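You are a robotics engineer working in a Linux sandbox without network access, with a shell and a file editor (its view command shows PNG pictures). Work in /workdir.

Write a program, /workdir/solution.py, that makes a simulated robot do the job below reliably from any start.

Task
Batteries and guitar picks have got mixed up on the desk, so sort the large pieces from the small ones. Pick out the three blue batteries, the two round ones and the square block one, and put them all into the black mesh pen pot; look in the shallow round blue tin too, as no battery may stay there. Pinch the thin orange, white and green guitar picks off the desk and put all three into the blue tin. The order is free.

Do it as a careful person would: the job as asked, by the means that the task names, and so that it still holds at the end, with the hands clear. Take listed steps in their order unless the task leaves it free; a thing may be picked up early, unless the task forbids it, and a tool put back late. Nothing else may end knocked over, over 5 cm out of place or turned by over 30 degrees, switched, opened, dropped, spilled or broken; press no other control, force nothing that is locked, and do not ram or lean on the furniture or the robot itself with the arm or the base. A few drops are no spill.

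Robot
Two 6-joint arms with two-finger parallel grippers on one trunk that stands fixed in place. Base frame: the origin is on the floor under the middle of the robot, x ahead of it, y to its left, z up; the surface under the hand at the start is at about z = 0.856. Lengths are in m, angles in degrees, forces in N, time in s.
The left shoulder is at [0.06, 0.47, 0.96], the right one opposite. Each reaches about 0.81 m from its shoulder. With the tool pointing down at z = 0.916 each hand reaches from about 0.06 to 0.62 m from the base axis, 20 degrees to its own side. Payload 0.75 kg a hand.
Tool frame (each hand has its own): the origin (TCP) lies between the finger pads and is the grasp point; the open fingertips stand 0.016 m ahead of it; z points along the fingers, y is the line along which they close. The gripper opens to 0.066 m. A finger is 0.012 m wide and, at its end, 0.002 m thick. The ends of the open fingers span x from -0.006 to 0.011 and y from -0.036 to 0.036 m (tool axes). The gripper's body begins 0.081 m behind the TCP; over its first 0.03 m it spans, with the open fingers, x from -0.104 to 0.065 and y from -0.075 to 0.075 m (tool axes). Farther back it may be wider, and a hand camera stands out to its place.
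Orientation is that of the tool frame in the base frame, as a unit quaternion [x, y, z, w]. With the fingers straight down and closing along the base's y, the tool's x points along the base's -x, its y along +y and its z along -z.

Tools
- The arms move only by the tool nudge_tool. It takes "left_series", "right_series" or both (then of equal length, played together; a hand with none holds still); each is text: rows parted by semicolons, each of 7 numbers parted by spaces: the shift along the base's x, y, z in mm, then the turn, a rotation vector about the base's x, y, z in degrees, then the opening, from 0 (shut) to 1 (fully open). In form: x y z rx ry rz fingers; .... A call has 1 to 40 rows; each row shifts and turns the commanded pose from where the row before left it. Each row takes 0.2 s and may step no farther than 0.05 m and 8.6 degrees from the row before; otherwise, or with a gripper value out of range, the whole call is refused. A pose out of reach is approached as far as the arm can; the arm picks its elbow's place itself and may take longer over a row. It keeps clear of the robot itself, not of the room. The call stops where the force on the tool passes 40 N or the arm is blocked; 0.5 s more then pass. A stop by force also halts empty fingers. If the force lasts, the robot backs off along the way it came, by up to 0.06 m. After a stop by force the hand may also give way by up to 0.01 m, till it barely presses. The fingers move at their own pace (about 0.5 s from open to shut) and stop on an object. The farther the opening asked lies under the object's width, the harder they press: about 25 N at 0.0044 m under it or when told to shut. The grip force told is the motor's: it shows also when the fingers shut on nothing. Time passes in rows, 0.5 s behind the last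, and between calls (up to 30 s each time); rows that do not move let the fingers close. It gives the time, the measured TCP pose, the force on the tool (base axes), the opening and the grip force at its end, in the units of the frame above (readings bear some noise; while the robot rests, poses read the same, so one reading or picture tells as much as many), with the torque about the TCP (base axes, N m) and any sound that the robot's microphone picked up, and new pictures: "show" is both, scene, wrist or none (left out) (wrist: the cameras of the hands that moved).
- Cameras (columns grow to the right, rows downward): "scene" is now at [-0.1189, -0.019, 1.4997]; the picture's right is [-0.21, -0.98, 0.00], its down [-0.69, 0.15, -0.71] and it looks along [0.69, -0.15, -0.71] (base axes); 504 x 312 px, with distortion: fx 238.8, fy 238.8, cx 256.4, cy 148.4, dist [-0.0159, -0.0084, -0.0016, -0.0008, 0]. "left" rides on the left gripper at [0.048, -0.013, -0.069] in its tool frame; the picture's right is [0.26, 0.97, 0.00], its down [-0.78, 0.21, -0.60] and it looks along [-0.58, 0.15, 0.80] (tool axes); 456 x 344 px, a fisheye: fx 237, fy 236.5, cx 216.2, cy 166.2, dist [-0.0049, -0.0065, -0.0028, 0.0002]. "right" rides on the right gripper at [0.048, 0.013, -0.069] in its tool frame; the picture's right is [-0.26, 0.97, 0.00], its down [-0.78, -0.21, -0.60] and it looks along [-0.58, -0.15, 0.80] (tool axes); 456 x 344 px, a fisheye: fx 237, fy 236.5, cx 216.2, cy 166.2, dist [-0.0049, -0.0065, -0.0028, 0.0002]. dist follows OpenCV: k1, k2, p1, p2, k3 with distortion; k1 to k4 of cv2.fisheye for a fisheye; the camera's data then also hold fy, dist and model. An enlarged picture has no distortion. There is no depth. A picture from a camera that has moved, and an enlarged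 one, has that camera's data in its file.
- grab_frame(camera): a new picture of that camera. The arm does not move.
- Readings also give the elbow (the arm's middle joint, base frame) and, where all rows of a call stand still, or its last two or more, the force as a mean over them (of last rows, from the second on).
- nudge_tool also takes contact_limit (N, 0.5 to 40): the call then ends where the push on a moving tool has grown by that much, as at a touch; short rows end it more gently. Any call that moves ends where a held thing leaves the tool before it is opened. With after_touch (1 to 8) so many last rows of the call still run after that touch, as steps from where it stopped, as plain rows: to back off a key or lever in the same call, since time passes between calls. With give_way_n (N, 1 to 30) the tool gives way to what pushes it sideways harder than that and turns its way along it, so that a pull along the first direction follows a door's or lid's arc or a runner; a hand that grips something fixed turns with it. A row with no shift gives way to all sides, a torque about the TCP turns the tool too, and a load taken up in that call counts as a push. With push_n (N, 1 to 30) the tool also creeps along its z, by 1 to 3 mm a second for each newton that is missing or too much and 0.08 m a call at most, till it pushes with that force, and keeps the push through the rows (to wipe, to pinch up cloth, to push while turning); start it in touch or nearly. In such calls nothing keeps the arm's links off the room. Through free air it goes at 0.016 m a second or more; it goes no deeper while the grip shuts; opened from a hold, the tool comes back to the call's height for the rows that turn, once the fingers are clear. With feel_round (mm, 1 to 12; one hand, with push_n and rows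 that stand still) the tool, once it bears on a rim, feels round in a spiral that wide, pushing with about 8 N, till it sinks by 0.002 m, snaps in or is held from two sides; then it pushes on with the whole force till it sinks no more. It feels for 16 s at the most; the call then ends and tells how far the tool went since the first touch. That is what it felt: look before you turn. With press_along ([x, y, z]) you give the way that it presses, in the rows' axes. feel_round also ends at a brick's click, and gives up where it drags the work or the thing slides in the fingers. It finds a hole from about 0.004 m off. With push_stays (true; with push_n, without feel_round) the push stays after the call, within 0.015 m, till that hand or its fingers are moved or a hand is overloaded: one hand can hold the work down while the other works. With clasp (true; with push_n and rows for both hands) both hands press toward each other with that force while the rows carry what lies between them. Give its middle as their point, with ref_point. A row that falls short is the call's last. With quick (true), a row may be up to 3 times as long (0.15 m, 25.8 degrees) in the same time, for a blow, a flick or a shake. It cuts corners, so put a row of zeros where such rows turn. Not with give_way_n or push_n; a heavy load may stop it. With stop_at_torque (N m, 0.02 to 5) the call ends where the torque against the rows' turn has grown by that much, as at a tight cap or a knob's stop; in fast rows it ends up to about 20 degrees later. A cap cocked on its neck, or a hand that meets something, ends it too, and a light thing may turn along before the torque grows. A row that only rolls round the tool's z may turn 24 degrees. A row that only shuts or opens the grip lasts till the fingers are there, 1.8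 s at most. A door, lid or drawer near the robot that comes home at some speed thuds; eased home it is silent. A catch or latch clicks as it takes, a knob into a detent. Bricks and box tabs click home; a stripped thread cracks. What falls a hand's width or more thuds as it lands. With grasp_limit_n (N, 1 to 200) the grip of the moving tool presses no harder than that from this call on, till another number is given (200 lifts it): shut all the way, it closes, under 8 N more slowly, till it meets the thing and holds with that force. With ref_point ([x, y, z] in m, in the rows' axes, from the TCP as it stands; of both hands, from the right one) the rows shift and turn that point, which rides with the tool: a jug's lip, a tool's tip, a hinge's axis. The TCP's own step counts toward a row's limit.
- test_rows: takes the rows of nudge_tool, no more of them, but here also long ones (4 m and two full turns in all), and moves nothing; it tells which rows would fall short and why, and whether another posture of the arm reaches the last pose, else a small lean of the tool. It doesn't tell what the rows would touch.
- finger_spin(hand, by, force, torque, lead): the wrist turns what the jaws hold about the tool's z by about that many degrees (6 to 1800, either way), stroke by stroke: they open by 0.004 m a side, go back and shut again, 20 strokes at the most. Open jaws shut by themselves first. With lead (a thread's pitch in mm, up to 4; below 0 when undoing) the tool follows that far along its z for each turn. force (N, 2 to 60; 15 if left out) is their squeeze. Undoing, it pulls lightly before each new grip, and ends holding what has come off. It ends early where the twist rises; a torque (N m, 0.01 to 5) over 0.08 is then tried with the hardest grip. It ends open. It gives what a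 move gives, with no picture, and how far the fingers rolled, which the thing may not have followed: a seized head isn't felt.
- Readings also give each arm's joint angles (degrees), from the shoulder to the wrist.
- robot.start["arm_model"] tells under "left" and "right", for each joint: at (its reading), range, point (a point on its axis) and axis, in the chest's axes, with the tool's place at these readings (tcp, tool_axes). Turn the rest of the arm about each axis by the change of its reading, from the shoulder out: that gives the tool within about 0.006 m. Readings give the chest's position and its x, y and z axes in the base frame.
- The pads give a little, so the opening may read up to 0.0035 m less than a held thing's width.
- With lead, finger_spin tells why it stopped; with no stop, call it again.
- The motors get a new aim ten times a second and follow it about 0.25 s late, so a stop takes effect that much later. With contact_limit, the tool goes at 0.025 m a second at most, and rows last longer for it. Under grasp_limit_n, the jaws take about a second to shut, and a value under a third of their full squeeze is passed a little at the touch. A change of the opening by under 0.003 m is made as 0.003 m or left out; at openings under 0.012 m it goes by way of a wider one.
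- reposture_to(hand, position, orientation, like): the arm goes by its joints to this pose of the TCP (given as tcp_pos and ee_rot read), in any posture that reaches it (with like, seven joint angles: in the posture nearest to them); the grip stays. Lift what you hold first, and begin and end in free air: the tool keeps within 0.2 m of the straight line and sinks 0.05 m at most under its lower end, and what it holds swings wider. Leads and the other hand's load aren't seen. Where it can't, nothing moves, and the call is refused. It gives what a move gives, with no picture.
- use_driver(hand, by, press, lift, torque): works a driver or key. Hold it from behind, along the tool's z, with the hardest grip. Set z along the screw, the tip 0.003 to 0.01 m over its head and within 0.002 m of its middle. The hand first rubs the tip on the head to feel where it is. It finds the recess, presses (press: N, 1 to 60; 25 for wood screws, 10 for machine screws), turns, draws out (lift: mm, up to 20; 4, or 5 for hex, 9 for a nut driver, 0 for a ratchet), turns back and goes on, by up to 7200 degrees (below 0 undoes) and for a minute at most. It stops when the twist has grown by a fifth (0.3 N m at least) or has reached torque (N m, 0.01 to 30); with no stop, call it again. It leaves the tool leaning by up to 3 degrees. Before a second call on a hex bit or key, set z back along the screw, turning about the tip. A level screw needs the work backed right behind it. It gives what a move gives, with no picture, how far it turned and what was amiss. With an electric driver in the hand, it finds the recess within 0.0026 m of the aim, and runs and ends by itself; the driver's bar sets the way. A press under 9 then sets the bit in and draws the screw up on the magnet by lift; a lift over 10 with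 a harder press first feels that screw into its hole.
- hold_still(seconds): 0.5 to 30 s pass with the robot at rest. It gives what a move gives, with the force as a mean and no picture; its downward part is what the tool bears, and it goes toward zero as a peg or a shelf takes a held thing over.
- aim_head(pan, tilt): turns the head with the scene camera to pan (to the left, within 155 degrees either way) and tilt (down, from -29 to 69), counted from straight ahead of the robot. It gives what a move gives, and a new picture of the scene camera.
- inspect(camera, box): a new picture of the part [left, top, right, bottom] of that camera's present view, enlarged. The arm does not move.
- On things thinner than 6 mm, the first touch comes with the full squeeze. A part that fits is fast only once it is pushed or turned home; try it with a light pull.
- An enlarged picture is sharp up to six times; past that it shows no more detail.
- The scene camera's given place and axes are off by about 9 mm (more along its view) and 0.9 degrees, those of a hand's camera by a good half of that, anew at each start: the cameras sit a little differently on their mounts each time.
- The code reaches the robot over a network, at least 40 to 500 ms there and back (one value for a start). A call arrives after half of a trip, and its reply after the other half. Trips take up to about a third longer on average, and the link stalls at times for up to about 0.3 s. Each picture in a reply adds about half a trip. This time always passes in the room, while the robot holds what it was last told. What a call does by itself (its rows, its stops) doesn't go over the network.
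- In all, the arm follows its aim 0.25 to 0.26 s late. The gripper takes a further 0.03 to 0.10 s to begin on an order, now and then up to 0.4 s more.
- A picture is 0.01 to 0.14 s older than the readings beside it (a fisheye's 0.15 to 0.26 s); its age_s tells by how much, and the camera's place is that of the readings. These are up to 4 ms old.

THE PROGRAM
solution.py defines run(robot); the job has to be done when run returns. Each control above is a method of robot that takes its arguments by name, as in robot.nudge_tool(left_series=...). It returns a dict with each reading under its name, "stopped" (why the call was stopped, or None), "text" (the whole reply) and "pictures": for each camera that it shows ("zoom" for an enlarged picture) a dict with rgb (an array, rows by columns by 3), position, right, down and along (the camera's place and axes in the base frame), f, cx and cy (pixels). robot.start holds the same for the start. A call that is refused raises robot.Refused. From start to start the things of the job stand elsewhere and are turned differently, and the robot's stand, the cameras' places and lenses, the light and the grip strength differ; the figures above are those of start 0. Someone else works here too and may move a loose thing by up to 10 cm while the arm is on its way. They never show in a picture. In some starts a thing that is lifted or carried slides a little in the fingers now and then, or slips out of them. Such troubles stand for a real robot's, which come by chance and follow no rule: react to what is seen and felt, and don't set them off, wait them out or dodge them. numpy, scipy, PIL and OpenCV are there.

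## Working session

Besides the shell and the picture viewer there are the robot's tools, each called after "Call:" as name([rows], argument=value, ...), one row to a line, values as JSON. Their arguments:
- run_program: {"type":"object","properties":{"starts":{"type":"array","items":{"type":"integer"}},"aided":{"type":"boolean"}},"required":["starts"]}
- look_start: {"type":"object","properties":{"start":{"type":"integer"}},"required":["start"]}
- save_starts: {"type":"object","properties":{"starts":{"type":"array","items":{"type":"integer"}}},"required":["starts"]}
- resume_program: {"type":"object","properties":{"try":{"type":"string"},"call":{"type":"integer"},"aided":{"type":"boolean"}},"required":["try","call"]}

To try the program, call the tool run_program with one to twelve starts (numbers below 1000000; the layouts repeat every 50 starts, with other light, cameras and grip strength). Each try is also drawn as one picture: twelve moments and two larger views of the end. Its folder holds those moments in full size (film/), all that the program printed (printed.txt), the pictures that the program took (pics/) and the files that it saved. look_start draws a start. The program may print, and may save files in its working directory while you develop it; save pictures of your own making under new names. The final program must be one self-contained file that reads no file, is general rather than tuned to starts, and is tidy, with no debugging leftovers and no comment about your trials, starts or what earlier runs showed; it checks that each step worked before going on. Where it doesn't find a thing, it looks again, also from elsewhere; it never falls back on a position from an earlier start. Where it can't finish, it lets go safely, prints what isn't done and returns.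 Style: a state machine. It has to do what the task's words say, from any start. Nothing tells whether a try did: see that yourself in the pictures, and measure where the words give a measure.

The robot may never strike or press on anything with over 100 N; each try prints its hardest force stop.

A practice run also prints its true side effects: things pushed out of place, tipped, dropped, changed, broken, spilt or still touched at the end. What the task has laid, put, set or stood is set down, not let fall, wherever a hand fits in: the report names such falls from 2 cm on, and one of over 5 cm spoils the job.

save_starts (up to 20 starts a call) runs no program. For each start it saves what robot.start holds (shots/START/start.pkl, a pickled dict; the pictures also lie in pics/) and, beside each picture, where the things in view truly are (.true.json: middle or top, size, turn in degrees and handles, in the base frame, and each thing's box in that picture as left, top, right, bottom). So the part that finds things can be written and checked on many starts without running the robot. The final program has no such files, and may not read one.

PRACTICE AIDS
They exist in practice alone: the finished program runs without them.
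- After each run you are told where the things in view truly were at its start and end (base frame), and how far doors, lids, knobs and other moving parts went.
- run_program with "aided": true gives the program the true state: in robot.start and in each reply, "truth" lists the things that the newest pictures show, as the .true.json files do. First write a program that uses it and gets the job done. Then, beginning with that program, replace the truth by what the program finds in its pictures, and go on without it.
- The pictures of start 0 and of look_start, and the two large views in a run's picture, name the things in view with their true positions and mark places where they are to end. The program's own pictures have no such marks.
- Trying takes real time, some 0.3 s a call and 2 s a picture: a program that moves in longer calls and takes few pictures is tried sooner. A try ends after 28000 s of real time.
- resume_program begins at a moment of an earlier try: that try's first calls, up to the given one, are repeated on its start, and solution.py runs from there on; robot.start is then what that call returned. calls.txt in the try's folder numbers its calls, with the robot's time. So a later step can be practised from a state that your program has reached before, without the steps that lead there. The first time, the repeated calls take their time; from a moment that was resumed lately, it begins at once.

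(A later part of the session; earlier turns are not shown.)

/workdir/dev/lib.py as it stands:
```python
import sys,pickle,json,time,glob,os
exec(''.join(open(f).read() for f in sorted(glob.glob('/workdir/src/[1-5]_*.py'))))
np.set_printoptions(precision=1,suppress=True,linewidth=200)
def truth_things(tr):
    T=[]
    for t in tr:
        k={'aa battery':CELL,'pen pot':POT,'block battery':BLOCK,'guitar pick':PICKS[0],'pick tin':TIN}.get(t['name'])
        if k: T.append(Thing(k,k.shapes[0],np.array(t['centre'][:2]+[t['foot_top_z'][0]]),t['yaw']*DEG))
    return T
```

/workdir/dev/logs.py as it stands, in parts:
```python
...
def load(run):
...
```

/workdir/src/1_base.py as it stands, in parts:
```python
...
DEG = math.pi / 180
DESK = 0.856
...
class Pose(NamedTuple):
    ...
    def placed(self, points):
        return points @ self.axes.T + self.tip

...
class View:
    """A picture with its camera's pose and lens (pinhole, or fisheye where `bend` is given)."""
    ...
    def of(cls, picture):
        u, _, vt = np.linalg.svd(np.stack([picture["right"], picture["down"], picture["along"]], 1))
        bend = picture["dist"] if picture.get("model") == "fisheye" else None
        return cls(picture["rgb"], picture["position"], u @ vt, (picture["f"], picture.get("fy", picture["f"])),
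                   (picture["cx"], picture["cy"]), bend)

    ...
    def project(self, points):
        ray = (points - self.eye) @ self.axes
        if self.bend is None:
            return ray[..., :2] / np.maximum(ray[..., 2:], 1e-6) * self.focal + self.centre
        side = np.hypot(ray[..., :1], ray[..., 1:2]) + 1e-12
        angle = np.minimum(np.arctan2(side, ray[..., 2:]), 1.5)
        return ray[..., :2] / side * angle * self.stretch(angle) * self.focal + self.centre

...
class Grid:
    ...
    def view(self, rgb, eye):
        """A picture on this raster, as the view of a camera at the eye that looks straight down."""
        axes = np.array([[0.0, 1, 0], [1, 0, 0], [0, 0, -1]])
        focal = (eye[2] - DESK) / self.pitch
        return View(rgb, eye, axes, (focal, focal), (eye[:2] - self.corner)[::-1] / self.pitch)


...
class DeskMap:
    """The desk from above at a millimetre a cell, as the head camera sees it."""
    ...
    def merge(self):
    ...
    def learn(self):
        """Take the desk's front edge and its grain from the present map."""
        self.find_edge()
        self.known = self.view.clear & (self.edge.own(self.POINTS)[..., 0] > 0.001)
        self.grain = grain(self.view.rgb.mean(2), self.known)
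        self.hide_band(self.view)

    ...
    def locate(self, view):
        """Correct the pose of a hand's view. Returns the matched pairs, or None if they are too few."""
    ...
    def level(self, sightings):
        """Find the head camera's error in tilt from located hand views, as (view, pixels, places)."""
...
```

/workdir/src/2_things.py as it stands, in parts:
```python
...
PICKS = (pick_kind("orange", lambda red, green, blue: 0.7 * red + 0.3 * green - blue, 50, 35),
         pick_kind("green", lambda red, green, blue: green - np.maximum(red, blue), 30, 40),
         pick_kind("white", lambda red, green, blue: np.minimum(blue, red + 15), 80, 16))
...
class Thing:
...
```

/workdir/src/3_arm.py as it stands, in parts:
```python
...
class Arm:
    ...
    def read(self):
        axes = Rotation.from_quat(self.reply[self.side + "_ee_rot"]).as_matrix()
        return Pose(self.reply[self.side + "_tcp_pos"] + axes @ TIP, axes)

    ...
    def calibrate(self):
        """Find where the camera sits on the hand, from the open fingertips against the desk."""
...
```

Call:
run_program(starts=[0,1,2,3], aided=true)

```text
start 0: the program ran to its end; ended at 525 s after 189 calls; force stops 0; side effects: none; picture: runs/023_start0/film.png
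truly, at the start (base frame, m): aa battery middle [0.43, 0.0, 0.867], turned -90.0 degrees; pen pot middle [0.545, 0.0, 0.905], turned -90.0 degrees; aa battery middle [0.591, -0.163, 0.863], turned 68.0 degrees; block battery middle [0.429, 0.226, 0.88], turned 32.0 degrees; guitar pick middle [0.41, 0.142, 0.857], turned 144.0 degrees; pick tin middle [0.43, 0.0, 0.867], turned -90.0 degrees; guitar pick middle [0.374, -0.119, 0.857], turned 153.0 degrees; guitar pick middle [0.423, -0.235, 0.857], turned 34.0 degrees; patch cable plug middle [0.613, -0.07, 0.862], turned 180.0 degrees; left click button middle [0.621, 0.097, 0.876], slid to -0.0 (shut 0.0, open 0.001); right click button middle [0.626, 0.061, 0.876], slid to -0.0 (shut 0.0, open 0.001)
truly, at the end (base frame, m): aa battery middle [0.526, 0.002, 0.867], turned -102.0 degrees; pen pot middle [0.545, -0.002, 0.905], turned -90.0 degrees; aa battery middle [0.552, 0.017, 0.875], turned -18.0 degrees; block battery middle [0.553, -0.003, 0.88], turned -8.0 degrees; guitar pick middle [0.442, 0.006, 0.862], turned -12.0 degrees; pick tin middle [0.43, 0.004, 0.867], turned -90.0 degrees; guitar pick middle [0.43, 0.001, 0.861], turned -15.0 degrees; guitar pick middle [0.418, 0.007, 0.861], turned -13.0 degrees; right Shift key middle [0.609, 0.434, 0.873], slid to -0.0 (shut 0.0, open 0.003); Space key middle [0.587, 0.56, 0.873], slid to -0.0 (shut 0.0, open 0.003); number pad 0 key middle [0.593, 0.321, 0.873], slid to -0.0 (shut 0.0, open 0.003); Enter key middle [0.628, 0.429, 0.873], slid to -0.0 (shut 0.0, open 0.003); number pad 1 key middle [0.612, 0.331, 0.873], slid to -0.0 (shut 0.0, open 0.003); computer keyboard middle [0.633, 0.478, 0.863], turned -88.0 degrees; number pad dot key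 middle [0.594, 0.293, 0.873], slid to -0.0 (shut 0.0, open 0.003); number pad 2 key middle [0.612, 0.312, 0.873], slid to -0.0 (shut 0.0, open 0.003)
truly, parts that move: left click button slides from 0 (shut) to 1 (open) mm: -0 at the start, -0 to -0 on the way, -0 at the end; right click button slides from 0 (shut) to 1 (open) mm: -0 at the start, -0 to -0 on the way, -0 at the end; right Alt key slides from 0 (shut) to 3 (open) mm: -0 at the start, -0 to -0 on the way, -0 at the end; Sys key slides from 0 (shut) to 3 (open) mm: -0 at the start, -0 to -0 on the way, -0 at the end; Menu key slides from 0 (shut) to 3 (open) mm: -0 at the start, -0 to -0 on the way, -0 at the end; Space key slides from 0 (shut) to 3 (open) mm: -0 at the start, -0 to -0 on the way, -0 at the end; dot key slides from 0 (shut) to 3 (open) mm: -0 at the start, -0 to -0 on the way, -0 at the end; slash key slides from 0 (shut) to 3 (open) mm: -0 at the start, -0 to -0 on the way, -0 at the end
[189] The batteries are in the pen pot and the picks are in the tin.
pr SU + + + as as s P as as as P as s s P ch SU ch fi t=524 cpu=30

start 1: the program ran to its end; ended at 493 s after 207 calls; force stops 0; side effects: none; picture: runs/023_start1/film.png
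truly, at the start (base frame, m): aa battery middle [0.43, -0.05, 0.867], turned -90.0 degrees; pen pot middle [0.545, -0.05, 0.905], turned -90.0 degrees; aa battery middle [0.429, -0.379, 0.863], turned 18.0 degrees; block battery middle [0.475, 0.125, 0.88], turned -77.0 degrees; guitar pick middle [0.529, 0.03, 0.857], turned -91.0 degrees; pick tin middle [0.43, -0.05, 0.867], turned -90.0 degrees; guitar pick middle [0.401, -0.254, 0.857], turned -105.0 degrees; guitar pick middle [0.515, -0.124, 0.857], turned 59.0 degrees; Space key middle [0.587, 0.51, 0.873], slid to -0.0 (shut 0.0, open 0.003); right Alt key middle [0.589, 0.44, 0.873], slid to -0.0 (shut 0.0, open 0.003); Sys key middle [0.589, 0.416, 0.873], slid to -0.0 (shut 0.0, open 0.003); Menu key middle [0.59, 0.393, 0.873], slid to -0.0 (shut 0.0, open 0.003); M key middle [0.607, 0.475, 0.873], slid to -0.0 (shut 0.0, open 0.003); N key middle [0.606, 0.494, 0.873], slid to -0.0 (shut 0.0, open 0.003); comma key middle [0.607, 0.457, 0.873], slid to -0.0 (shut 0.0, open 0.003); B key middle [0.606, 0.513, 0.873], slid to -0.0 (shut 0.0, open 0.003)
truly, at the end (base frame, m): aa battery middle [0.532, -0.036, 0.867], turned -133.0 degrees; pen pot middle [0.546, -0.049, 0.905], turned -90.0 degrees; aa battery middle [0.559, -0.056, 0.867], turned 50.0 degrees; block battery middle [0.558, -0.051, 0.887], turned -40.0 degrees; guitar pick middle [0.418, -0.048, 0.862], turned -157.0 degrees; pick tin middle [0.43, -0.05, 0.867], turned -90.0 degrees; guitar pick middle [0.431, -0.045, 0.861], turned -23.0 degrees; guitar pick middle [0.442, -0.066, 0.861], turned 18.0 degrees; Space key middle [0.587, 0.51, 0.873], slid to -0.0 (shut 0.0, open 0.003); right Alt key middle [0.589, 0.44, 0.873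], slid to -0.0 (shut 0.0, open 0.003); Sys key middle [0.589, 0.416, 0.873], slid to -0.0 (shut 0.0, open 0.003); Menu key middle [0.59, 0.393, 0.873], slid to -0.0 (shut 0.0, open 0.003); right Ctrl key middle [0.591, 0.369, 0.873], slid to -0.0 (shut 0.0, open 0.003); right Shift key middle [0.609, 0.384, 0.873], slid to -0.0 (shut 0.0, open 0.003); Shift key middle [0.603, 0.619, 0.873], slid to -0.0 (shut 0.0, open 0.003); computer keyboard middle [0.633, 0.428, 0.863], turned -88.0 degrees
truly, parts that move: Space key slides from 0 (shut) to 3 (open) mm: -0 at the start, -0 to -0 on the way, -0 at the end; right Alt key slides from 0 (shut) to 3 (open) mm: -0 at the start, -0 to -0 on the way, -0 at the end; Sys key slides from 0 (shut) to 3 (open) mm: -0 at the start, -0 to -0 on the way, -0 at the end; Menu key slides from 0 (shut) to 3 (open) mm: -0 at the start, -0 to -0 on the way, -0 at the end; M key slides from 0 (shut) to 3 (open) mm: -0 at the start, -0 to -0 on the way, -0 at the end; N key slides from 0 (shut) to 3 (open) mm: -0 at the start, -0 to -0 on the way, -0 at the end; comma key slides from 0 (shut) to 3 (open) mm: -0 at the start, -0 to -0 on the way, -0 at the end; B key slides from 0 (shut) to 3 (open) mm: -0 at the start, -0 to -0 on the way, -0 at the end
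[207] The batteries are in the pen pot and the picks are in the tin.
pr SU + + ch ap gr SU + as s P as s SU as P as SU as s s P ch SU ch fi t=492 cpu=35

start 2: the program ran to its end; ended at 579 s after 258 calls; force stops 0; side effects: none; picture: runs/023_start2/film.png
truly, at the start (base frame, m): aa battery middle [0.43, 0.0, 0.867], turned -90.0 degrees; pen pot middle [0.545, 0.0, 0.905], turned -90.0 degrees; aa battery middle [0.421, -0.296, 0.863], turned 91.0 degrees; block battery middle [0.504, 0.184, 0.88], turned -82.0 degrees; guitar pick middle [0.419, 0.186, 0.857], turned -4.0 degrees; pick tin middle [0.43, 0.0, 0.867], turned -90.0 degrees; guitar pick middle [0.339, -0.05, 0.857], turned -147.0 degrees; guitar pick middle [0.475, -0.085, 0.857], turned -32.0 degrees; desk down button middle [0.296, -0.135, 0.819], slid to -0.0 (shut 0.0, open 0.002); desk up button middle [0.296, -0.118, 0.819], slid to -0.0 (shut 0.0, open 0.002); desk 2 button middle [0.296, -0.101, 0.819], slid to -0.0 (shut 0.0, open 0.002); left click button middle [0.621, 0.097, 0.876], slid to -0.0 (shut 0.0, open 0.001); right click button middle [0.626, 0.061, 0.876], slid to -0.0 (shut 0.0, open 0.001); number pad comma key middle [0.594, 0.274, 0.873], slid to -0.0 (shut 0.0, open 0.003)
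truly, at the end (base frame, m): aa battery middle [0.56, 0.015, 0.867], turned -41.0 degrees; pen pot middle [0.547, 0.001, 0.905], turned -90.0 degrees; aa battery middle [0.551, -0.019, 0.869], turned 13.0 degrees; block battery middle [0.537, 0.009, 0.882], turned -93.0 degrees; guitar pick middle [0.302, 0.178, 0.857], turned -88.0 degrees; pick tin middle [0.43, 0.0, 0.867], turned -90.0 degrees; guitar pick middle [0.429, -0.004, 0.861], turned -22.0 degrees; guitar pick middle [0.44, 0.0, 0.862], turned -27.0 degrees; right Alt key middle [0.589, 0.489, 0.873], slid to -0.0 (shut 0.0, open 0.003); Sys key middle [0.589, 0.466, 0.873], slid to -0.0 (shut 0.0, open 0.003); Menu key middle [0.59, 0.442, 0.873], slid to -0.0 (shut 0.0, open 0.003); right Ctrl key middle [0.591, 0.419, 0.873], slid to -0.0 (shut 0.0, open 0.003); Space key middle [0.587, 0.56, 0.873], slid to -0.0 (shut 0.0, open 0.003); Left key middle [0.591, 0.392, 0.873], slid to -0.0 (shut 0.0, open 0.003); dot key middle [0.608, 0.488, 0.873], slid to -0.0 (shut 0.0, open 0.003); slash key middle [0.608, 0.469, 0.873], slid to -0.0 (shut 0.0, open 0.003)
truly, parts that move: desk down button slides from 0 (shut) to 2 (open) mm: -0 at the start, -0 to -0 on the way, -0 at the end; desk up button slides from 0 (shut) to 2 (open) mm: -0 at the start, -0 to -0 on the way, -0 at the end; desk 2 button slides from 0 (shut) to 2 (open) mm: -0 at the start, -0 to -0 on the way, -0 at the end; left click button slides from 0 (shut) to 1 (open) mm: -0 at the start, -0 to -0 on the way, -0 at the end; right click button slides from 0 (shut) to 1 (open) mm: -0 at the start, -0 to -0 on the way, -0 at the end; number pad comma key slides from 0 (shut) to 3 (open) mm: -0 at the start, -0 to -0 on the way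, -0 at the end; right Ctrl key slides from 0 (shut) to 3 (open) mm: -0 at the start, -0 to -0 on the way, -0 at the end; Space key slides from 0 (shut) to 3 (open) mm: -0 at the start, -0 to -0 on the way, -0 at the end
[51] Trouble: the pen pot has moved.
[87] Trouble: the pen pot has moved.
[201] Trouble: the right hand has lost its load.
[258] Not done: 1 orange pick not seen to go into the tin.
pr SU +! RECOVER ca re +! RECOVER ca re + as SU as P as s SU as s s P! RECOVER SU ch SEARCH ch SEARCH ch SEARCH ch SEARCH ch ap SU ch SEARCH ch SEARCH ch SEARCH ch SEARCH ch SEARCH ch ap SU ch SEARCH ch SEARCH ch SEARCH ch SEARCH ch ap SU ch SEARCH ch SEARCH ch SEARCH ch SEARCH ch SEARCH ch SEARCH ch SEARCH ch SEARCH ch fi t=579 cpu=52

start 3: the program ran to its end; ended at 507 s after 182 calls; force stops 0; side effects: none; picture: runs/023_start3/film.png
truly, at the start (base frame, m): aa battery middle [0.43, 0.0, 0.867], turned -90.0 degrees; pen pot middle [0.545, 0.0, 0.905], turned -90.0 degrees; aa battery middle [0.392, -0.221, 0.863], turned 97.0 degrees; block battery middle [0.458, 0.204, 0.88], turned 165.0 degrees; guitar pick middle [0.335, 0.117, 0.857], turned 155.0 degrees; pick tin middle [0.43, 0.0, 0.867], turned -90.0 degrees; guitar pick middle [0.379, -0.116, 0.857], turned -114.0 degrees; guitar pick middle [0.477, -0.246, 0.857], turned -132.0 degrees; left click button middle [0.621, 0.097, 0.876], slid to -0.0 (shut 0.0, open 0.001); right click button middle [0.626, 0.061, 0.876], slid to -0.0 (shut 0.0, open 0.001)
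truly, at the end (base frame, m): aa battery middle [0.533, -0.013, 0.867], turned -45.0 degrees; pen pot middle [0.547, 0.001, 0.905], turned -90.0 degrees; aa battery middle [0.566, 0.022, 0.885], turned 124.0 degrees; block battery middle [0.544, -0.002, 0.878], turned 135.0 degrees; guitar pick middle [0.433, -0.001, 0.861], turned -166.0 degrees; pick tin middle [0.428, 0.002, 0.867], turned -90.0 degrees; guitar pick middle [0.416, 0.004, 0.861], turned -10.0 degrees; guitar pick middle [0.442, 0.002, 0.862], turned -10.0 degrees; Sys key middle [0.589, 0.466, 0.873], slid to -0.0 (shut 0.0, open 0.003); Menu key middle [0.59, 0.443, 0.873], slid to -0.0 (shut 0.0, open 0.003); right Alt key middle [0.589, 0.49, 0.873], slid to -0.0 (shut 0.0, open 0.003); right Ctrl key middle [0.591, 0.419, 0.873], slid to -0.0 (shut 0.0, open 0.003); Down key middle [0.592, 0.374, 0.873], slid to -0.0 (shut 0.0, open 0.003); Space key middle [0.587, 0.56, 0.873], slid to -0.0 (shut 0.0, open 0.003); right Shift key middle [0.609, 0.434, 0.873], slid to -0.0 (shut 0.0, open 0.003); Right key middle [0.592, 0.355, 0.873], slid to -0.0 (shut 0.0, open 0.003)
truly, parts that move: left click button slides from 0 (shut) to 1 (open) mm: -0 at the start, -0 to -0 on the way, -0 at the end; right click button slides from 0 (shut) to 1 (open) mm: -0 at the start, -0 to -0 on the way, -0 at the end; number pad comma key slides from 0 (shut) to 3 (open) mm: -0 at the start, -0 to -0 on the way, -0 at the end; right Alt key slides from 0 (shut) to 3 (open) mm: -0 at the start, -0 to -0 on the way, -0 at the end; Sys key slides from 0 (shut) to 3 (open) mm: -0 at the start, -0 to -0 on the way, -0 at the end; Menu key slides from 0 (shut) to 3 (open) mm: -0 at the start, -0 to -0 on the way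, -0 at the end; right Ctrl key slides from 0 (shut) to 3 (open) mm: -0 at the start, -0 to -0 on the way, -0 at the end; Space key slides from 0 (shut) to 3 (open) mm: -0 at the start, -0 to -0 on the way, -0 at the end
[182] The batteries are in the pen pot and the picks are in the tin.
pr SU + + + as SU as s P as s P as s s P ch SU ch fi t=503 cpu=28
```

```bash
cd /workdir && grep -v "fix " runs/023_start2/trace.txt | cut -c1-220 | sed -n '1,110p'
```

```text
[1] == PREPARE t=1
[2]   l travel tip [350.1 471.6 247.9] err [0.1 1.6 3.9] rot [-0.9  0.6  0. ] F [14.4 -0.2  9.7] w 66.0
[3]   r travel tip [ 351.4 -470.1  246. ] err [ 1.4 -0.1  2. ] rot [0.9 0.5 0.1] F [13.5  1.1  9.6] w 66.0
[9]   edge 317.5 0.00
[10]   l travel tip [400.9 192.3 124.8] err [ 20.9   2.3 -10.2] rot [ 3.9 -2.6 -2. ] F [-12.   11.4  -4.5] w 66.0
[11]   calibrate True [ 41.4 -14.  -82.2]
[13]   l travel tip [353.4 469.6 250.7] err [ 3.4 -0.4  6.7] rot [-0.6 -0.8 -0.7] F [13.6  0.2  8.6] w 66.0
[14]   r travel tip [ 382.3 -199.8  139.4] err [ 2.3 -9.8  4.4] rot [ 3.7  2.2 -1.6] F [-9.5 -8.3 -3.1] w 66.0
[15]   calibrate True [ 52.8   9.8 -91.7]
[16]   edge 305.7 0.00
[16]   tilt [-0.04, 0.72, 0.0]
[16] == SURVEY t=23
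[17]   r travel tip [ 351.4 -465.7  249.4] err [1.4 4.3 5.4] rot [ 0.4 -0.5  0.3] F [10.6  2.2  4.3] w 66.0
[23]   edge 305.8 0.00
[23]     ['pen p0(558.9,-3.5,0;0.58)', 'tin0(433.9,-3.2,0;0.94)', 'block0(507.0,178.6,98;0.99)', 'white0(345.8,-54.7,125;1.00)', 'green0(481.0,-85.0,241;0.99)', 'round0(424.6,-292.8,91;0.99)', 'orang0(424.0,184.0,268;0.9
[23] == CHOOSE t=28
[23]     round0(434.4,-8.4,91;0.83) left c7.5 lean20 roll0 st545 z7 op28 goal None over -121.2
[23] == APPROACH t=28
[24]   l travel tip [416.9  35.5 117. ] err [-16.9  -3.1 -19.7] rot [-0.1  1.8  0.7] F [-12.2  13.   -4.1] w 28.1
[24]     seen round0(434.4,-8.4,91;0.83) -> round0(434.2,-8.9,91;0.71)
[24]     seen pen p0(558.9,-3.5,0;0.58) -> unseen
[24]     seen tin0(433.9,-3.2,0;0.94) -> tin0(434.1,-3.2,0;0.76)
[24]     seen block0(507.0,178.6,98;0.99) -> unseen
[24]     round0(434.2,-8.9,91;0.71) left c1.4 lean20 roll0 st554 z7 op28 goal None over -121.0
[24] == GRASP t=37
[25]   l travel tip [434.6  16.7  66.4] err [ 0.7  3.8 -1.1] rot [ 0.   0.1 -0.1] F [-15.7  16.8  -2.7] w 28.1
[26]   l glide tip [431.7   4.5  50.3] err [-2.3 -1.2  2.8] rot [-0.1 -0.3 -0.7] F [-13.2  15.3  -1.4] w 28.1
[26]     seen round0(434.2,-8.9,91;0.71) -> round0(433.9,-9.2,91;0.66)
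[27]   l glide tip [433.2  -2.6  26.8] err [-0.7 -0.7 -0.7] rot [0.1 0.2 0.3] F [-13.8  15.6  -0.3] w 28.1
[27]     seen round0(433.9,-9.2,91;0.66) -> round0(434.1,-9.9,90;0.37)
[28]   l glide tip [434.2  -8.5  19.2] err [ 0.1 -1.5  3.7] rot [-0.5 -0.3 -0.2] F [-2.1  2.7  4.7] w 28.1
[28]     seen round0(434.1,-9.9,90;0.37) -> round0(434.1,-10.7,89;0.38)
[29]   l glide tip [433.5  -9.9   5.4] err [-0.6  0.7 -2.1] rot [0.1 0.2 0.1] F [-13.6  15.4   0.1] w 28.1
[30]   l glide tip [433.6  -9.3   6.1] err [-0.5  1.3 -1.4] rot [ 0.4 -0.  -0.2] F [-17.9  18.3  -1.9] w 28.1
[31]   fingers 0.0 -> 13.3
[32]   l glide tip [434.5   3.3  35.8] err [  0.3  -0.6 -11.7] rot [1.  0.9 0.2] F [-2.   1.1 -8.8] w 13.3
[32] == CARRY t=51
[33]   swing [[412, 27, 128], [540, 15, 155]]
[33]   l travel tip [542.9  12.8 153.2] err [ 3.4 -2.1 -1.8] rot [ 1.5 -0.9  1.3] F [ 18.3 -17.9   1.4] w 13.3
[33]     seen pen p0(558.9,-3.5,0;0.58) -> None
[34]   l travel tip [359.2 270.7 173.2] err [-0.8  0.7 20. ] rot [-1.1 -1.1  0.1] F [11.  -8.4  3.2] w 13.3
[41]   l travel tip [534.8   6.9 141.4] err [ -4.7  -8.  -13.7] rot [ 1.  -1.2  0.9] F [-14.5  13.7  -1.6] w 13.3
[41]     seen pen p0(558.8,-3.5,0;0.58) -> unseen
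[41]     pen p0(558.8,-3.5,0;0.58) left c6.1 lean55 roll0 st538 z100 op21
[41] == RELEASE t=65
[42]   l travel tip [560.2 -10.1 142.1] err [-1.6 -3.8 -1.4] rot [-0.1  0.2 -0.2] F [-18.3  15.5  -4.2] w 13.3
[43]   l glide tip [561.4  -5.1 129.9] err [-0.3  1.2 -3.6] rot [0.4 0.3 0.1] F [ 12.8 -12.3   4.3] w 13.3
[43]     seen pen p0(558.8,-3.5,0;0.58) -> pen p0(549.2,5.4,0;0.42)
[44]   l glide tip [562.7  -5.7 133.3] err [ 1.   0.6 -0.3] rot [ 0.1 -0.2 -0.1] F [-2.5  3.6 -7. ] w 13.3
[45]   l travel tip [358.6 269.3 149.7] err [-1.4 -0.7 16.4] rot [-1.1 -0.8  0.2] F [11.6 -6.7  2.1] w 13.3
[51] >>> Trouble: the pen pot has moved.
[51] == RECOVER t=74
[51] == CARRY t=74
[52]   l travel tip [539.7  15.5 143.2] err [  0.2   0.6 -11.9] rot [0.8 0.4 0.3] F [-13.9  14.2  -1.9] w 13.3
[52]     seen pen p0(558.8,-3.5,0;0.58) -> pen p0(557.1,-7.0,0;0.42)
[52]     pen p0(557.1,-7.0,0;0.42) left c6.1 lean55 roll0 st539 z100 op21
[52] == RELEASE t=80
[53]   swing [[553, -3, 170], [560, -10, 144]]
[53]   l travel tip [561.8 -12.1 149.5] err [ 1.9 -2.3  5.9] rot [-0.7 -0.3 -0.2] F [-1.1  0.5  5. ] w 13.3
[54]   l glide tip [557.8  -5.8 128.2] err [-2.1  4.  -5.4] rot [0.7 1.  0. ] F [ 5.5 -3.8  6.3] w 13.3
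[54]     seen pen p0(557.1,-7.0,0;0.42) -> unseen
[55]   l glide tip [560.6  -9.5 114.9] err [0.6 0.3 1.7] rot [ 0.3 -0.1  0.2] F [ 4.3 -2.1  6. ] w 13.3
[56]   l glide tip [558.5  -8.8  99.4] err [-1.5  1.  -0.1] rot [-0.1  0.   0.2] F [ 3.6 -2.8  6.1] w 13.3
[57]   fingers 21.3 -> 21.3
[58]   l glide tip [563.3 -12.6 132.9] err [ 3.3 -2.7 -0.7] rot [ 0.2  0.1 -0.2] F [-5.6  3.8 -8. ] w 21.3
[59]   l travel tip [547.7  -1.3 142.2] err [-1.9 -1.4 -1.4] rot [0.8 0.3 0.6] F [ 19.  -15.8   1.1] w 21.3
[59]     seen pen p0(557.1,-7.0,0;0.42) -> pen p0(544.5,-1.4,0;0.69)
[59] == CHOOSE t=92
[60]   l travel tip [349.8 468.8 264.5] err [-0.2 -1.2 20.5] rot [-0.2 -1.4 -0. ] F [ 6.7  0.1 -0.2] w 21.3
[60]     round0(424.6,-292.8,91;0.99) right c4.5 lean0 roll0 st426 z3 op28 goal None over -111.3
[60] == APPROACH t=98
[61]   r travel tip [ 413.9 -294.8  127.4] err [-10.7  -2.   -7.6] rot [ 0.6  1.2 -0.1] F [-12.   -6.7  -4.5] w 28.1
[61]     seen round0(424.6,-292.8,91;0.99) -> round0(424.6,-292.4,91;0.93)
[61]     round0(424.6,-292.4,91;0.93) right c0.1 lean0 roll0 st435 z3 op28 goal None over -111.5
[61] == GRASP t=103
[62]   r travel tip [ 422.6 -294.    62. ] err [-2.  -1.6 -1.5] rot [0.1 0.2 0.2] F [3.1 1.8 5.7] w 28.1
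[63]   r glide tip [ 424.1 -293.6   45.6] err [-0.5 -1.1  2.1] rot [-0.3 -0.1 -1.1] F [3.3 0.  6. ] w 28.1
[63]     seen round0(424.6,-292.4,91;0.93) -> round0(424.6,-292.1,90;0.90)
[64]   r glide tip [ 424.9 -291.4   22.9] err [ 0.3  0.7 -0.6] rot [-0.1 -0.1 -0.5] F [3.3 1.8 7.4] w 28.1
[64]     seen round0(424.6,-292.1,90;0.90) -> round0(424.6,-291.7,90;0.86)
[65]   r glide tip [ 424.2 -291.9   11.7] err [-0.4 -0.2  0.2] rot [ 0.2 -0.1 -0. ] F [-1.3  0.3  5. ] w 28.1
[65]     seen round0(424.6,-291.7,90;0.86) -> round0(424.6,-291.3,90;0.84)
[66]   r glide tip [ 425.  -292.     4.2] err [ 0.3 -0.7  0.7] rot [-0.  -0.2 -0. ] F [3.1 1.6 5.7] w 28.1
[67]   fingers 0.0 -> 13.3
[68]   r glide tip [ 424.8 -289.4   40.5] err [ 0.2  1.9 -3. ] rot [-0.5  0.4  0.1] F [ 0.5 -0.6 -9.4] w 13.0
[68] == CARRY t=116
[69]   swing [[502, -77, 157], [548, -34, 154]]
[69]   r travel tip [552.3 -33.9 147.5] err [ 11.  -12.1 -12.7] rot [-2.  -0.5  0.3] F [-14.8 -16.3  -5.3] w 13.0
[69]     seen pen p0(557.1,-7.0,0;0.42) -> None
[70]   r travel tip [ 358.4 -271.   158.5] err [-1.6 -1.  10.9] rot [-0.1 -0.7  0.2] F [10.1  9.5  2.2] w 13.0
[77]   r travel tip [542.5 -17.6 153.7] err [-0.9  0.9 -6.5] rot [0.1 1.8 0.4] F [-14.7 -15.7  -4.2] w 13.0
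[77]     seen pen p0(559.2,-3.8,0;0.59) -> pen p0(552.4,-3.3,0;0.50)
[77]     pen p0(552.4,-3.3,0;0.50) right c4.8 lean50 roll0 st554 z100 op21
[77] == RELEASE t=130
[78]   r travel tip [556.5  -2.6 149.1] err [ 1.2 -2.1  0.4] rot [-0.2 -0.1 -0.1] F [-7.  -8.6 -0.8] w 13.0
[79]   r glide tip [555.8  -3.3 136.7] err [ 0.5 -2.7 -2. ] rot [-0.  -0.2  0.4] F [5.2 3.8 5.7] w 13.0
[79]     seen pen p0(552.4,-3.3,0;0.50) -> pen p0(543.7,-7.6,0;0.50)
[80]   r glide tip [555.7  -0.4 139.3] err [0.3 0.1 0.6] rot [ 0.1 -0.  -0.2] F [-16.9 -19.1  -4.5] w 13.0
[81]   r travel tip [ 360.  -268.7  151.1] err [-0.   1.3 11.8] rot [ 0.6 -0.4  0. ] F [10.3  9.3  2. ] w 13.0
[87] >>> Trouble: the pen pot has moved.
[87] == RECOVER t=139
[87] == CARRY t=139
[88]   r travel tip [543.1 -19.1 149.4] err [ -0.2  -0.6 -10.9] rot [-0.9  0.1  0.2] F [-14.8 -16.9  -3.4] w 13.0
[88]     seen pen p0(559.2,-3.8,0;0.59) -> pen p0(550.6,-6.1,0;0.47)
[88]     pen p0(550.6,-6.1,0;0.47) right c4.7 lean50 roll0 st553 z100 op21
[88] == RELEASE t=144
[89]   r travel tip [554.7  -2.5 148.5] err [ 1.2  0.9 -0.3] rot [ 0.1  0.3 -0.2] F [-17.6 -18.4  -4.2] w 13.0
[90]   r glide tip [553.2  -2.6 134.9] err [-0.3  0.7 -3.8] rot [0.1 0.2 0.1] F [15.8 16.2  3. ] w 13.0
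[90]     seen pen p0(550.6,-6.1,0;0.47) -> pen p0(543.2,-7.2,0;0.41)
[91]   r glide tip [546.7  -6.8 109.8] err [ 0.6 -2.4 -5.4] rot [-0.4  0.5 -0.1] F [19.  19.9  0.8] w 13.0
```

```bash
cd /workdir && grep -v "fix " runs/023_start2/trace.txt | cut -c1-200 | sed -n '140,330p' | grep -v "travel tip\|swing"; cat dev/d4.py dev/mont.py
```

```text
[107]     seen pen p0(543.2,-7.2,0;0.41) -> pen p0(549.5,0.7,0;0.52)
[107]     pen p0(549.5,0.7,0;0.52) left c4.4 lean45 roll0 st554 z100 op24
[107] == RELEASE t=186
[109]   l glide tip [547.    3.9 138.6] err [-1.   1.8 -6. ] rot [ 0.1  0.3 -0.2] F [ 6.3 -6.   7.1] w 16.4
[109]     seen pen p0(549.5,0.7,0;0.52) -> pen p0(543.7,2.8,0;0.47)
[110]   l glide tip [542.8   4.9 111.5] err [ 0.5  0.8 -6. ] rot [0.6 0.4 0.1] F [ 19.1 -18.3   2.3] w 16.4
[111]   l glide tip [541.2   3.7  98.4] err [-1.  -0.4 -1.1] rot [-0.3  0.1  0.1] F [ 9.1 -8.5  4.6] w 16.4
[112]   fingers 24.4 -> 24.4
[113]   l glide tip [544.7   0.9 147. ] err [ 2.4 -3.2  2.4] rot [-0.3 -0.1  0. ] F [-2.9  1.6 -9.2] w 24.4
[114]     seen pen p0(543.7,2.8,0;0.47) -> pen p0(545.4,3.3,0;0.62)
[114] == CHOOSE t=198
[115]     white0(345.8,-54.7,125;1.00) right c0.6 lean20 roll0 st476 z3 op30 goal white0(327.8,-110.0,171;1.00) over -28.8
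[115] == APPROACH t=203
[116]     seen white0(345.8,-54.7,125;1.00) -> white0(345.5,-54.7,126;0.89)
[116]     seen pen p0(543.7,2.8,0;0.47) -> unseen
[116]     seen tin0(434.4,-3.4,0;0.94) -> unseen
[116]     white0(345.5,-54.7,126;0.89) right c0.6 lean20 roll0 st467 z3 op30 goal white0(327.8,-110.0,172;0.89) over -28.4
[116] == SLIDE t=208
[118]   r glide tip [352.  -54.8  13.2] err [ 1.2 -1.4 -1.9] rot [-0.7  0.3 -0.9] F [2.  5.2 4.4] w 30.2
[118]     seen white0(345.5,-54.7,126;0.89) -> white0(346.3,-55.2,126;0.96)
[119]   r glide tip [351.7 -52.1   9.4] err [0.1 1.7 1.3] rot [ 0.2 -0.1  0.4] F [1.1 4.  5.9] w 6.2
[120]   r glide tip [ 329.8 -104.1   14.7] err [-0.7  1.  -0.4] rot [ 0.   1.7 -0.1] F [ 1.3  1.1 -8.4] w 6.2
[121]   r glide tip [ 334.9 -102.7   43.2] err [4.5 2.4 5.1] rot [ 1.4 -0.7 -0.1] F [ 0.  -1.7 -9.4] w 40.3
[121]     lies white0(327.8,-110.0,172;0.89) -> white1(329.9,-102.5,340;0.22) over -11.7
[121] == SURVEY t=222
[128]   edge 305.8 -0.04
[128]     ['pen p0(546.3,-2.6,0;0.63)', 'tin0(434.4,-3.4,0;0.94)', 'white0(334.0,-93.5,150;1.00)', 'green0(481.0,-85.0,241;0.99)', 'orang0(424.0,184.0,268;0.93)'] missing []
[128] == CHOOSE t=227
[128]     white0(334.0,-93.5,150;1.00) right c0.0 lean20 roll0 st429 z3 op30 goal white0(308.7,-93.5,180;1.00) over -13.1
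[128] == APPROACH t=227
[129]     seen white0(334.0,-93.5,150;1.00) -> white0(333.8,-93.3,151;0.64)
[129]     seen tin0(434.4,-3.4,0;0.94) -> unseen
[129]     white0(333.8,-93.3,151;0.64) right c0.0 lean20 roll0 st431 z3 op30 goal white0(308.7,-93.2,180;0.64) over -12.8
[129] == SLIDE t=234
[131]   r glide tip [339.3 -92.6  15.5] err [-0.5 -1.3  0.4] rot [-0.3 -0.2 -0.7] F [2.6 3.  5.9] w 30.2
[131]     seen white0(333.8,-93.3,151;0.64) -> white0(333.8,-92.8,153;0.99)
[132]   r glide tip [339.3 -89.8   8.5] err [-0.4  0.9  0.4] rot [0.  0.1 0.1] F [0.7 3.5 5.6] w 6.5
[133]   r glide tip [313.6 -88.5  10.6] err [ 0.6  0.1 -4.5] rot [-0.1  1.2  0.3] F [-0.6  0.5 -8.8] w 6.5
[134]   r glide tip [315.1 -87.9  42.7] err [2.  0.7 4.6] rot [ 0.8 -0.2 -0. ] F [ 1.4  0.6 -8.3] w 40.6
[134]     lies white0(308.7,-93.2,180;0.64) -> white0(313.9,-92.2,176;0.95) over 9.2
[134]     seen tin0(434.4,-3.4,0;0.94) -> unseen
[134] == CHOOSE t=246
[134]     white0(313.9,-92.2,176;0.95) right c-4.3 lean60 roll60 st384 z10 op44 goal None over 9.2
[134] == PINCH t=246
[137]   r glide tip [281.6 -95.5  29. ] err [ 2.6 -3.6  0.7] rot [-0.3 -0.3 -0.8] F [0.5 3.3 4.9] w 44.5
[137]     seen white0(313.9,-92.2,176;0.95) -> white0(313.9,-92.5,172;0.97)
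[138]   r glide tip [296.4 -90.9  18.6] err [-0.8  0.9  0.8] rot [ 0.  -0.3  0.2] F [ -2.3 -11.    4. ] w 44.5
[138]     seen white0(313.9,-92.2,176;0.95) -> white0(313.7,-92.5,169;1.00)
[139]   r glide tip [309.6 -91.1  11. ] err [-0.5  0.8  0.7] rot [ 0.1 -0.1  0.1] F [ -3.5 -11.5   3.7] w 44.5
[140]   r glide tip [311.2 -91.5  10.6] err [1.  0.3 0.2] rot [ 0.2  0.2 -0. ] F [-1.8 -1.3  2.9] w 44.5
[141]   r glide tip [311.1 -94.2   8.6] err [ 1.  -2.4 -1.7] rot [-0.   0.1 -0.1] F [1.6 5.1 3.8] w 44.5
[142]   fingers 0.0 -> 0.3
[143]   r glide tip [333.5 -89.1  36.6] err [-1.7  2.8 -3.8] rot [-0.   0.9 -0.1] F [-1.3 -1.1 -9.2] w 0.3
[143]     lies white0(313.9,-92.2,176;0.95) -> white0(325.6,-88.9,64;0.42) over -6.7
[143] == CARRY t=272
[145]     seen tin0(434.4,-3.4,0;0.94) -> tin0(435.2,-3.6,0;0.90)
[145]     tin0(435.2,-3.6,0;0.90) right c0.3 lean35 roll35 st505 z25 op21
[145] == RELEASE t=288
[147]   r glide tip [433.7  -3.3  53.5] err [-1.5  0.4 -0.6] rot [-0.1  0.3 -0.1] F [13.2 16.4 -1.3] w 0.3
[147]     seen tin0(435.2,-3.6,0;0.90) -> tin0(435.2,-3.6,0;0.89)
[148]   r glide tip [433.5  -4.7  44. ] err [-1.6 -1.1  7.3] rot [ 0.5 -0.4 -0.1] F [1.8 3.  5.8] w 0.3
[149]   r glide tip [434.5  -4.   24.4] err [-0.7 -0.4 -0.7] rot [-0.   0.1  0.1] F [-11.3 -11.5   1.5] w 0.3
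[150]   fingers 21.3 -> 21.3
[151]   r glide tip [435.7  -2.6  46.6] err [ 0.5  1.  -7.6] rot [-0.4  0.7  0.2] F [-2.  -0.8 -8.8] w 21.3
[152] == CHOOSE t=300
[153]     orang0(424.0,184.0,268;0.93) left c1.0 lean20 roll0 st433 z3 op30 goal orang0(327.9,170.0,191;0.93) over -105.3
[153] == APPROACH t=306
[154]     seen orang0(424.0,184.0,268;0.93) -> orang0(424.0,183.5,267;0.66)
[154]     seen tin0(435.2,-3.6,0;0.89) -> unseen
[154]     orang0(424.0,183.5,267;0.66) left c1.0 lean20 roll0 st428 z3 op30 goal orang0(327.9,170.0,189;0.66) over -105.6
[154] == SLIDE t=310
[156]   l glide tip [430.7 183.9  15.5] err [ 1.4 -1.8  0.4] rot [-0.1  0.2 -0.5] F [ 2.2 -1.6  6.4] w 30.4
[156]     seen orang0(424.0,183.5,267;0.66) -> orang0(423.7,183.8,267;0.84)
[157]   l glide tip [428.3 186.8   8.9] err [-0.8  0.9  0.9] rot [ 0.1 -0.1  0.4] F [ 2.8 -1.7  6.4] w 7.0
[158]   l glide tip [330.7 166.   14.3] err [-0.4  0.7 -0.8] rot [ 0.   1.7 -0.1] F [ -1.3   0.6 -10.6] w 7.0
[159]   l glide tip [327.3 166.2  32.2] err [-3.9  0.9 -5.9] rot [-1.2  1.3 -0.9] F [  0.1   0.4 -10.6] w 40.0
[159]     lies orang0(327.9,170.0,189;0.66) -> orang0(325.1,171.5,191;0.93) over -2.0
[159]     seen tin0(435.2,-3.6,0;0.89) -> tin0(436.2,-1.9,0;0.81)
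[159] == CHOOSE t=326
[159]     orang0(325.1,171.5,191;0.93) left c0.0 lean20 roll0 st358 z3 op30 goal orang0(310.5,171.5,185;0.93) over -2.0
[159] == SLIDE t=326
[161]   l glide tip [326.5 167.2  15.7] err [-2.4  0.1  0.6] rot [-0.5 -0.3 -0.5] F [ 1.1 -1.5  6.8] w 29.9
[161]     seen orang0(325.1,171.5,191;0.93) -> orang0(325.3,171.5,192;0.99)
[162]   l glide tip [330.8 167.7   8.7] err [1.5 0.6 0.6] rot [ 0.2 -0.1  0.2] F [-7.3 10.   2.6] w 6.0
[163]   l glide tip [313.  165.3  14.7] err [-0.9 -1.3 -0.4] rot [-0.2  0.2  0.2] F [  0.8   0.2 -10.2] w 6.0
[164]   l glide tip [316.8 167.7  37.4] err [ 2.9  1.  -0.6] rot [0.3 0.4 0. ] F [-0.7  0.5 -9.8] w 40.0
[164]     lies orang0(310.5,171.5,185;0.93) -> orang0(311.0,171.5,193;0.63) over 11.9
[164] == SURVEY t=337
[171]   edge 305.8 0.00
[171]     ['pen p0(546.6,-2.5,0;0.63)', 'tin0(434.4,-3.4,0;0.94)', 'green0(481.0,-85.0,241;0.99)'] missing ['orange pick']
[171] == CHOOSE t=342
[171]     green0(481.0,-85.0,241;0.99) right c1.5 lean20 roll0 st541 z3 op30 goal green0(351.1,-89.2,180;0.99) over -165.6
[171] == APPROACH t=342
[172]     seen green0(481.0,-85.0,241;0.99) -> green0(480.8,-85.0,240;0.97)
[172]     seen pen p0(546.6,-2.5,0;0.63) -> unseen
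[172]     seen tin0(434.4,-3.4,0;0.94) -> tin0(434.7,-2.1,0;0.90)
[172]     green0(480.8,-85.0,240;0.97) right c1.5 lean20 roll0 st545 z3 op30 goal green0(350.8,-89.2,180;0.97) over -165.2
[172] == SLIDE t=349
[174]   r glide tip [481.3 -78.7  15. ] err [-1.1 -0.6 -0.1] rot [ 0.  -0.3 -0.3] F [3.7 2.8 6.1] w 30.2
[174]     seen green0(480.8,-85.0,240;0.97) -> green0(480.3,-85.0,240;0.91)
[175]   r glide tip [481.8 -78.1   7.2] err [-0.2  0.1 -0.8] rot [-0.2 -0.  -0.3] F [-10.7  -9.3   2.1] w 6.5
[176]   r glide tip [358.1 -90.1  14.1] err [ 0.5 -2.9 -1. ] rot [-1.8 -0.2  0.1] F [ 0.7 -1.3 -9.1] w 6.5
[177]   r glide tip [353.4 -87.8  31.1] err [-4.2 -0.6 -6.9] rot [-2.   0.7 -0.3] F [-0.6 -0.8 -8.2] w 40.3
[177]     lies green0(350.8,-89.2,180;0.97) -> green0(351.6,-95.6,190;0.98) over -28.7
[177]     seen pen p0(546.6,-2.5,0;0.63) -> unseen
[177]     seen tin0(434.4,-3.4,0;0.94) -> unseen
[177] == CHOOSE t=365
[177]     green0(351.6,-95.6,190;0.98) right c0.2 lean20 roll0 st437 z3 op30 goal green0(327.8,-90.0,180;0.98) over -28.7
[177] == SLIDE t=365
[179]   r glide tip [358.4 -92.6  18.4] err [ 1.6 -1.4  3.4] rot [-0.  -0.4 -0.1] F [2.  0.8 6.2] w 30.4
[179]     seen green0(351.6,-95.6,190;0.98) -> green0(351.6,-95.1,190;0.96)
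[180]   r glide tip [356.8 -91.    9.1] err [-0.  -0.3  1. ] rot [-0.1 -0.  -0. ] F [1.9 2.6 6.5] w 6.8
[181]   r glide tip [334.  -87.3  11. ] err [ 0.4 -0.7 -4.1] rot [-0.5  0.1  0.1] F [ 0.1  0.1 -9.5] w 6.8
[182]   r glide tip [332.  -86.3  36.4] err [-1.6  0.3 -1.6] rot [-0.1  0.1  0.6] F [-1.  -0.5 -9.1] w 39.8
[182]     lies green0(327.8,-90.0,180;0.98) -> green0(329.8,-93.0,182;0.96) over -6.5
[182]     seen pen p0(546.6,-2.5,0;0.63) -> unseen
[182]     seen tin0(434.4,-3.4,0;0.94) -> tin0(434.1,-2.6,0;0.84)
[182] == CHOOSE t=378
[182]     green0(329.8,-93.0,182;0.96) right c0.0 lean20 roll0 st429 z3 op30 goal green0(310.7,-93.0,180;0.96) over -6.5
[182] == SLIDE t=378
[184]   r glide tip [336.  -90.2  19.7] err [-0.  -0.2  4.6] rot [ 0.   0.  -0.5] F [1.4 2.8 5.5] w 29.9
[184]     seen green0(329.8,-93.0,182;0.96) -> green0(330.0,-92.5,183;0.96)
[185]   r glide tip [336.2 -89.3   6.9] err [-0.1  0.2 -1.2] rot [-0.  -0.1  0.1] F [0.9 2.2 6.7] w 7.5
[186]   r glide tip [317.9 -90.9  11.7] err [ 0.8 -0.7 -3.4] rot [-0.2  0.2 -0.4] F [-0.1 -1.2 -9.8] w 7.5
[187]   r glide tip [316.1 -87.8  38.1] err [-1.   2.3 -0. ] rot [-0.3  0.4  0.3] F [ 0.9 -1.1 -8.8] w 39.5
[187]     lies green0(310.7,-93.0,180;0.96) -> green0(313.7,-93.5,183;0.97) over 9.5
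[187]     seen tin0(434.4,-3.4,0;0.94) -> tin0(434.2,-2.9,0;0.87)
[187] == CHOOSE t=389
[187]     green0(313.7,-93.5,183;0.97) right c-4.0 lean60 roll60 st381 z10 op44 goal None over 9.5
[187] == PINCH t=389
[190]   r glide tip [282.  -96.6  30.4] err [ 3.2 -2.1  2.5] rot [ 0.1 -0.4 -0.8] F [ 0.1 -0.2  5. ] w 43.4
[190]     seen green0(313.7,-93.5,183;0.97) -> green0(313.0,-93.8,177;0.99)
[191]   r glide tip [296.7 -94.2  17.4] err [-0.3  0.2  0. ] rot [ 0.2 -0.1  0.1] F [-2.1 -2.1  4.4] w 43.4
[191]     seen green0(313.7,-93.5,183;0.97) -> green0(313.0,-93.5,176;0.98)
[192]   r glide tip [309.7 -93.5  10.6] err [-0.3  0.9  0.8] rot [-0.2  0.   0. ] F [ -3.2 -11.4   5.2] w 43.4
[193]   r glide tip [310.1 -95.5   8.2] err [ 0.1 -1.  -1.7] rot [ 0.2 -0.   0.1] F [-1.6  5.5  2.2] w 43.4
[194]   r glide tip [309.9 -95.5   8. ] err [-0.  -1.1 -1.9] rot [-0.2  0.2  0.1] F [ 0.7 -2.3 -7.9] w 43.4
[195]   fingers 0.0 -> 0.0
[196]   r glide tip [333.1 -93.5  36.8] err [-1.8  0.9 -3.1] rot [0.1 0.3 0.4] F [-1.8 -1.4 -8.1] w 0.0
[196]     lies green0(313.7,-93.5,183;0.97) -> green0(308.0,-86.7,68;0.08) over 10.9
[196] == CARRY t=415
[198]     seen tin0(434.4,-3.4,0;0.94) -> tin0(435.4,-3.7,0;0.93)
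[198]     tin0(435.4,-3.7,0;0.93) right c0.7 lean35 roll35 st516 z24 op21
[198] == RELEASE t=431
[200]   r glide tip [446.2   1.3  53.5] err [-1.2  0.7  0.1] rot [-0.1 -0.1 -0.1] F [-1.7 -3.5  4.6] w 0.0
[200]     seen tin0(435.4,-3.7,0;0.93) -> tin0(435.4,-3.7,0;0.93)
[201] STOPPED stopped in row 5 (right hand): the held thing left the tool; the commanded pose is now the measured one
[201] >>> Trouble: the right hand has lost its load.
[201] == RECOVER t=437
[202] == SURVEY t=438
[209]   edge 305.8 0.04
[209]     ['pen p0(546.3,-2.6,0;0.63)', 'tin0(434.3,-3.3,0;0.94)'] missing ['orange pick']
[209] == CHOOSE t=444
[209] == SEARCH t=444
[210]     ['pen p0(546.3,-2.6,0;0.63)', 'tin0(434.3,-3.3,0;0.94)'] missing ['orange pick']
[210] == CHOOSE t=451
exec(open('/workdir/dev/lib.py').read())
def pic(f):
    p=json.load(open(f[:-4]+'.json')); p['rgb']=cv2.imread(f)[...,::-1].copy(); return p
D=DeskMap.__new__(DeskMap); D.tilt=np.eye(3)
D.tiles=[View.of(pic('/workdir/runs/010_start0/pics/%03d_zoom.png'%i)) for i in (21,22,24,25,26,27)]
D.merge()
F=Finder(D.view,POT)
S=F.seeds()
print(S*1000)
for xy in S:
    f=F.fits_at(xy)[0]; print(xy*1000,f.place*1000,'%.2f'%f.score)
im=np.clip(D.view.rgb,0,255).astype(np.uint8)[...,::-1].copy()
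for xy in S: cv2.circle(im,tuple(np.round(D.view.project(np.append(xy,DESK))).astype(int).tolist()),4,(0,0,255),1)
t=F.fits_at((0.537,0.01))[0]; print(t.place,t.score)
cv2.polylines(im,[cv2.convexHull(np.round(D.view.project(t.body())).astype(np.int32))],True,(0,255,0),1)
cv2.imwrite('/workdir/dev/t.png',im[::-1,::-1])
import pickle,sys,numpy as np,cv2
cam=sys.argv[1]; out=sys.argv[2]; ss=[int(a) for a in sys.argv[3:]]
ims=[]
for s in ss:
    im=pickle.load(open(f'shots/{s}/start.pkl','rb'))['pictures'][cam]['rgb'][:,:,::-1].copy()
    cv2.putText(im,str(s),(5,20),0,0.7,(0,0,255),2)
    ims.append(im)
while len(ims)%3: ims.append(ims[0]*0)
cv2.imwrite(out,np.vstack([np.hstack(ims[i:i+3]) for i in range(0,len(ims),3)]))
```

```bash
cd /workdir && cat > dev/replay.py <<'E'
# replays a logged run through the present code's perception: gives the desk map and hand views by call number
exec(open('/workdir/dev/lib.py').read())
sys.path.insert(0,'/workdir/dev'); from logs import load
class Rob:
    pass
def views(run, upto=None):
    """yields (call, kind, obj): re-does map, calibration and fixes from the logged replies"""
    start,L=load(run); rob=Rob(); rob.start=start
    desk=DeskMap.__new__(DeskMap); desk.tilt=np.eye(3); desk.edge=None
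    arms={s:Arm(rob,s,desk) for s in('left','right')}; tiles=[]; sight=[]; cal=None
    for i,(n,k,r) in enumerate(L,1):
        if upto and i>upto: break
        if isinstance(r,str): continue
        if n=='inspect' and k['camera']=='scene':
            tiles.append(View.of(r['pictures']['zoom']))
            if len(tiles)==6:
                desk.tiles=tiles; tiles=[]; desk.merge(); desk.learn(); yield i,'map',desk,desk.view
        elif n=='inspect':
            a=arms[k['camera']]; rob.inspect=lambda **kw:r; cal=a.calibrate()
        elif n=='grab_frame':
            a=arms[k['camera']]; v=a.locate(r['pictures'][a.side])
            if cal and a.pairs is not None:
                sight.append((v,*a.pairs))
                if len(sight)==2: desk.level(sight)
            cal=None
        elif n=='nudge_tool':
            a=arms['left' if 'left_series' in k else 'right']; a.reply=r
            if a.side in r['pictures']: yield i,a.side,a,a.locate(r['pictures'][a.side])
def draw(view,things=(),box=None,scale=3,mask=True):
    im=np.clip(view.rgb,0,255).astype(np.uint8)[...,::-1].copy()
    if mask: im[~view.clear]=(im[~view.clear]*0.6+np.array([60,0,60])).astype(np.uint8)
    im=cv2.resize(im,None,fx=scale,fy=scale,interpolation=cv2.INTER_CUBIC)
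    for t in things:
        cv2.polylines(im,[cv2.convexHull(np.round((view.project(t.placed(t.shape.face))+0.5)*scale-0.5).astype(np.int32))],True,(0,0,255),1)
    if box is not None:
        (u,v),h=box; im=cv2.getRectSubPix(im,(int(2*h*scale),)*2,(float(u*scale),float(v*scale)))
    return im
def mont(ims,cols,f='/workdir/dev/t.png'):
    ims=list(ims)
    while len(ims)%cols: ims.append(ims[0]*0)
    cv2.imwrite(f,np.vstack([np.hstack(ims[i:i+cols]) for i in range(0,len(ims),cols)]))
def T(kind,s,x,y,yaw): return Thing(kind,kind.shapes[s],np.array([x/1000,y/1000,DESK]),yaw*DEG)
E
cat > dev/r1.py <<'E'
exec(open('/workdir/dev/replay.py').read())
ims=[]
W={121:T(PICKS[2],0,334,-93.5,150),129:T(PICKS[2],0,334,-93.5,150),134:T(PICKS[2],0,313.9,-92.2,176),154:T(PICKS[0],0,424,183.5,267),164:T(PICKS[0],0,311,171.5,193),171:T(PICKS[0],0,311,171.5,193),187:T(PICKS[1],0,313.7,-93.5,183),191:T(PICKS[1],0,313.7,-93.5,183)}
for i,k,o,v in views('023_start2',192):
    if i in W:
        ims.append(draw(v,[W[i]],(v.project(W[i].place),55),3))
mont(ims,4)
E
time python dev/r1.py
```

```text
real	0m18.461s
user	0m18.569s
sys	0m0.339s
```

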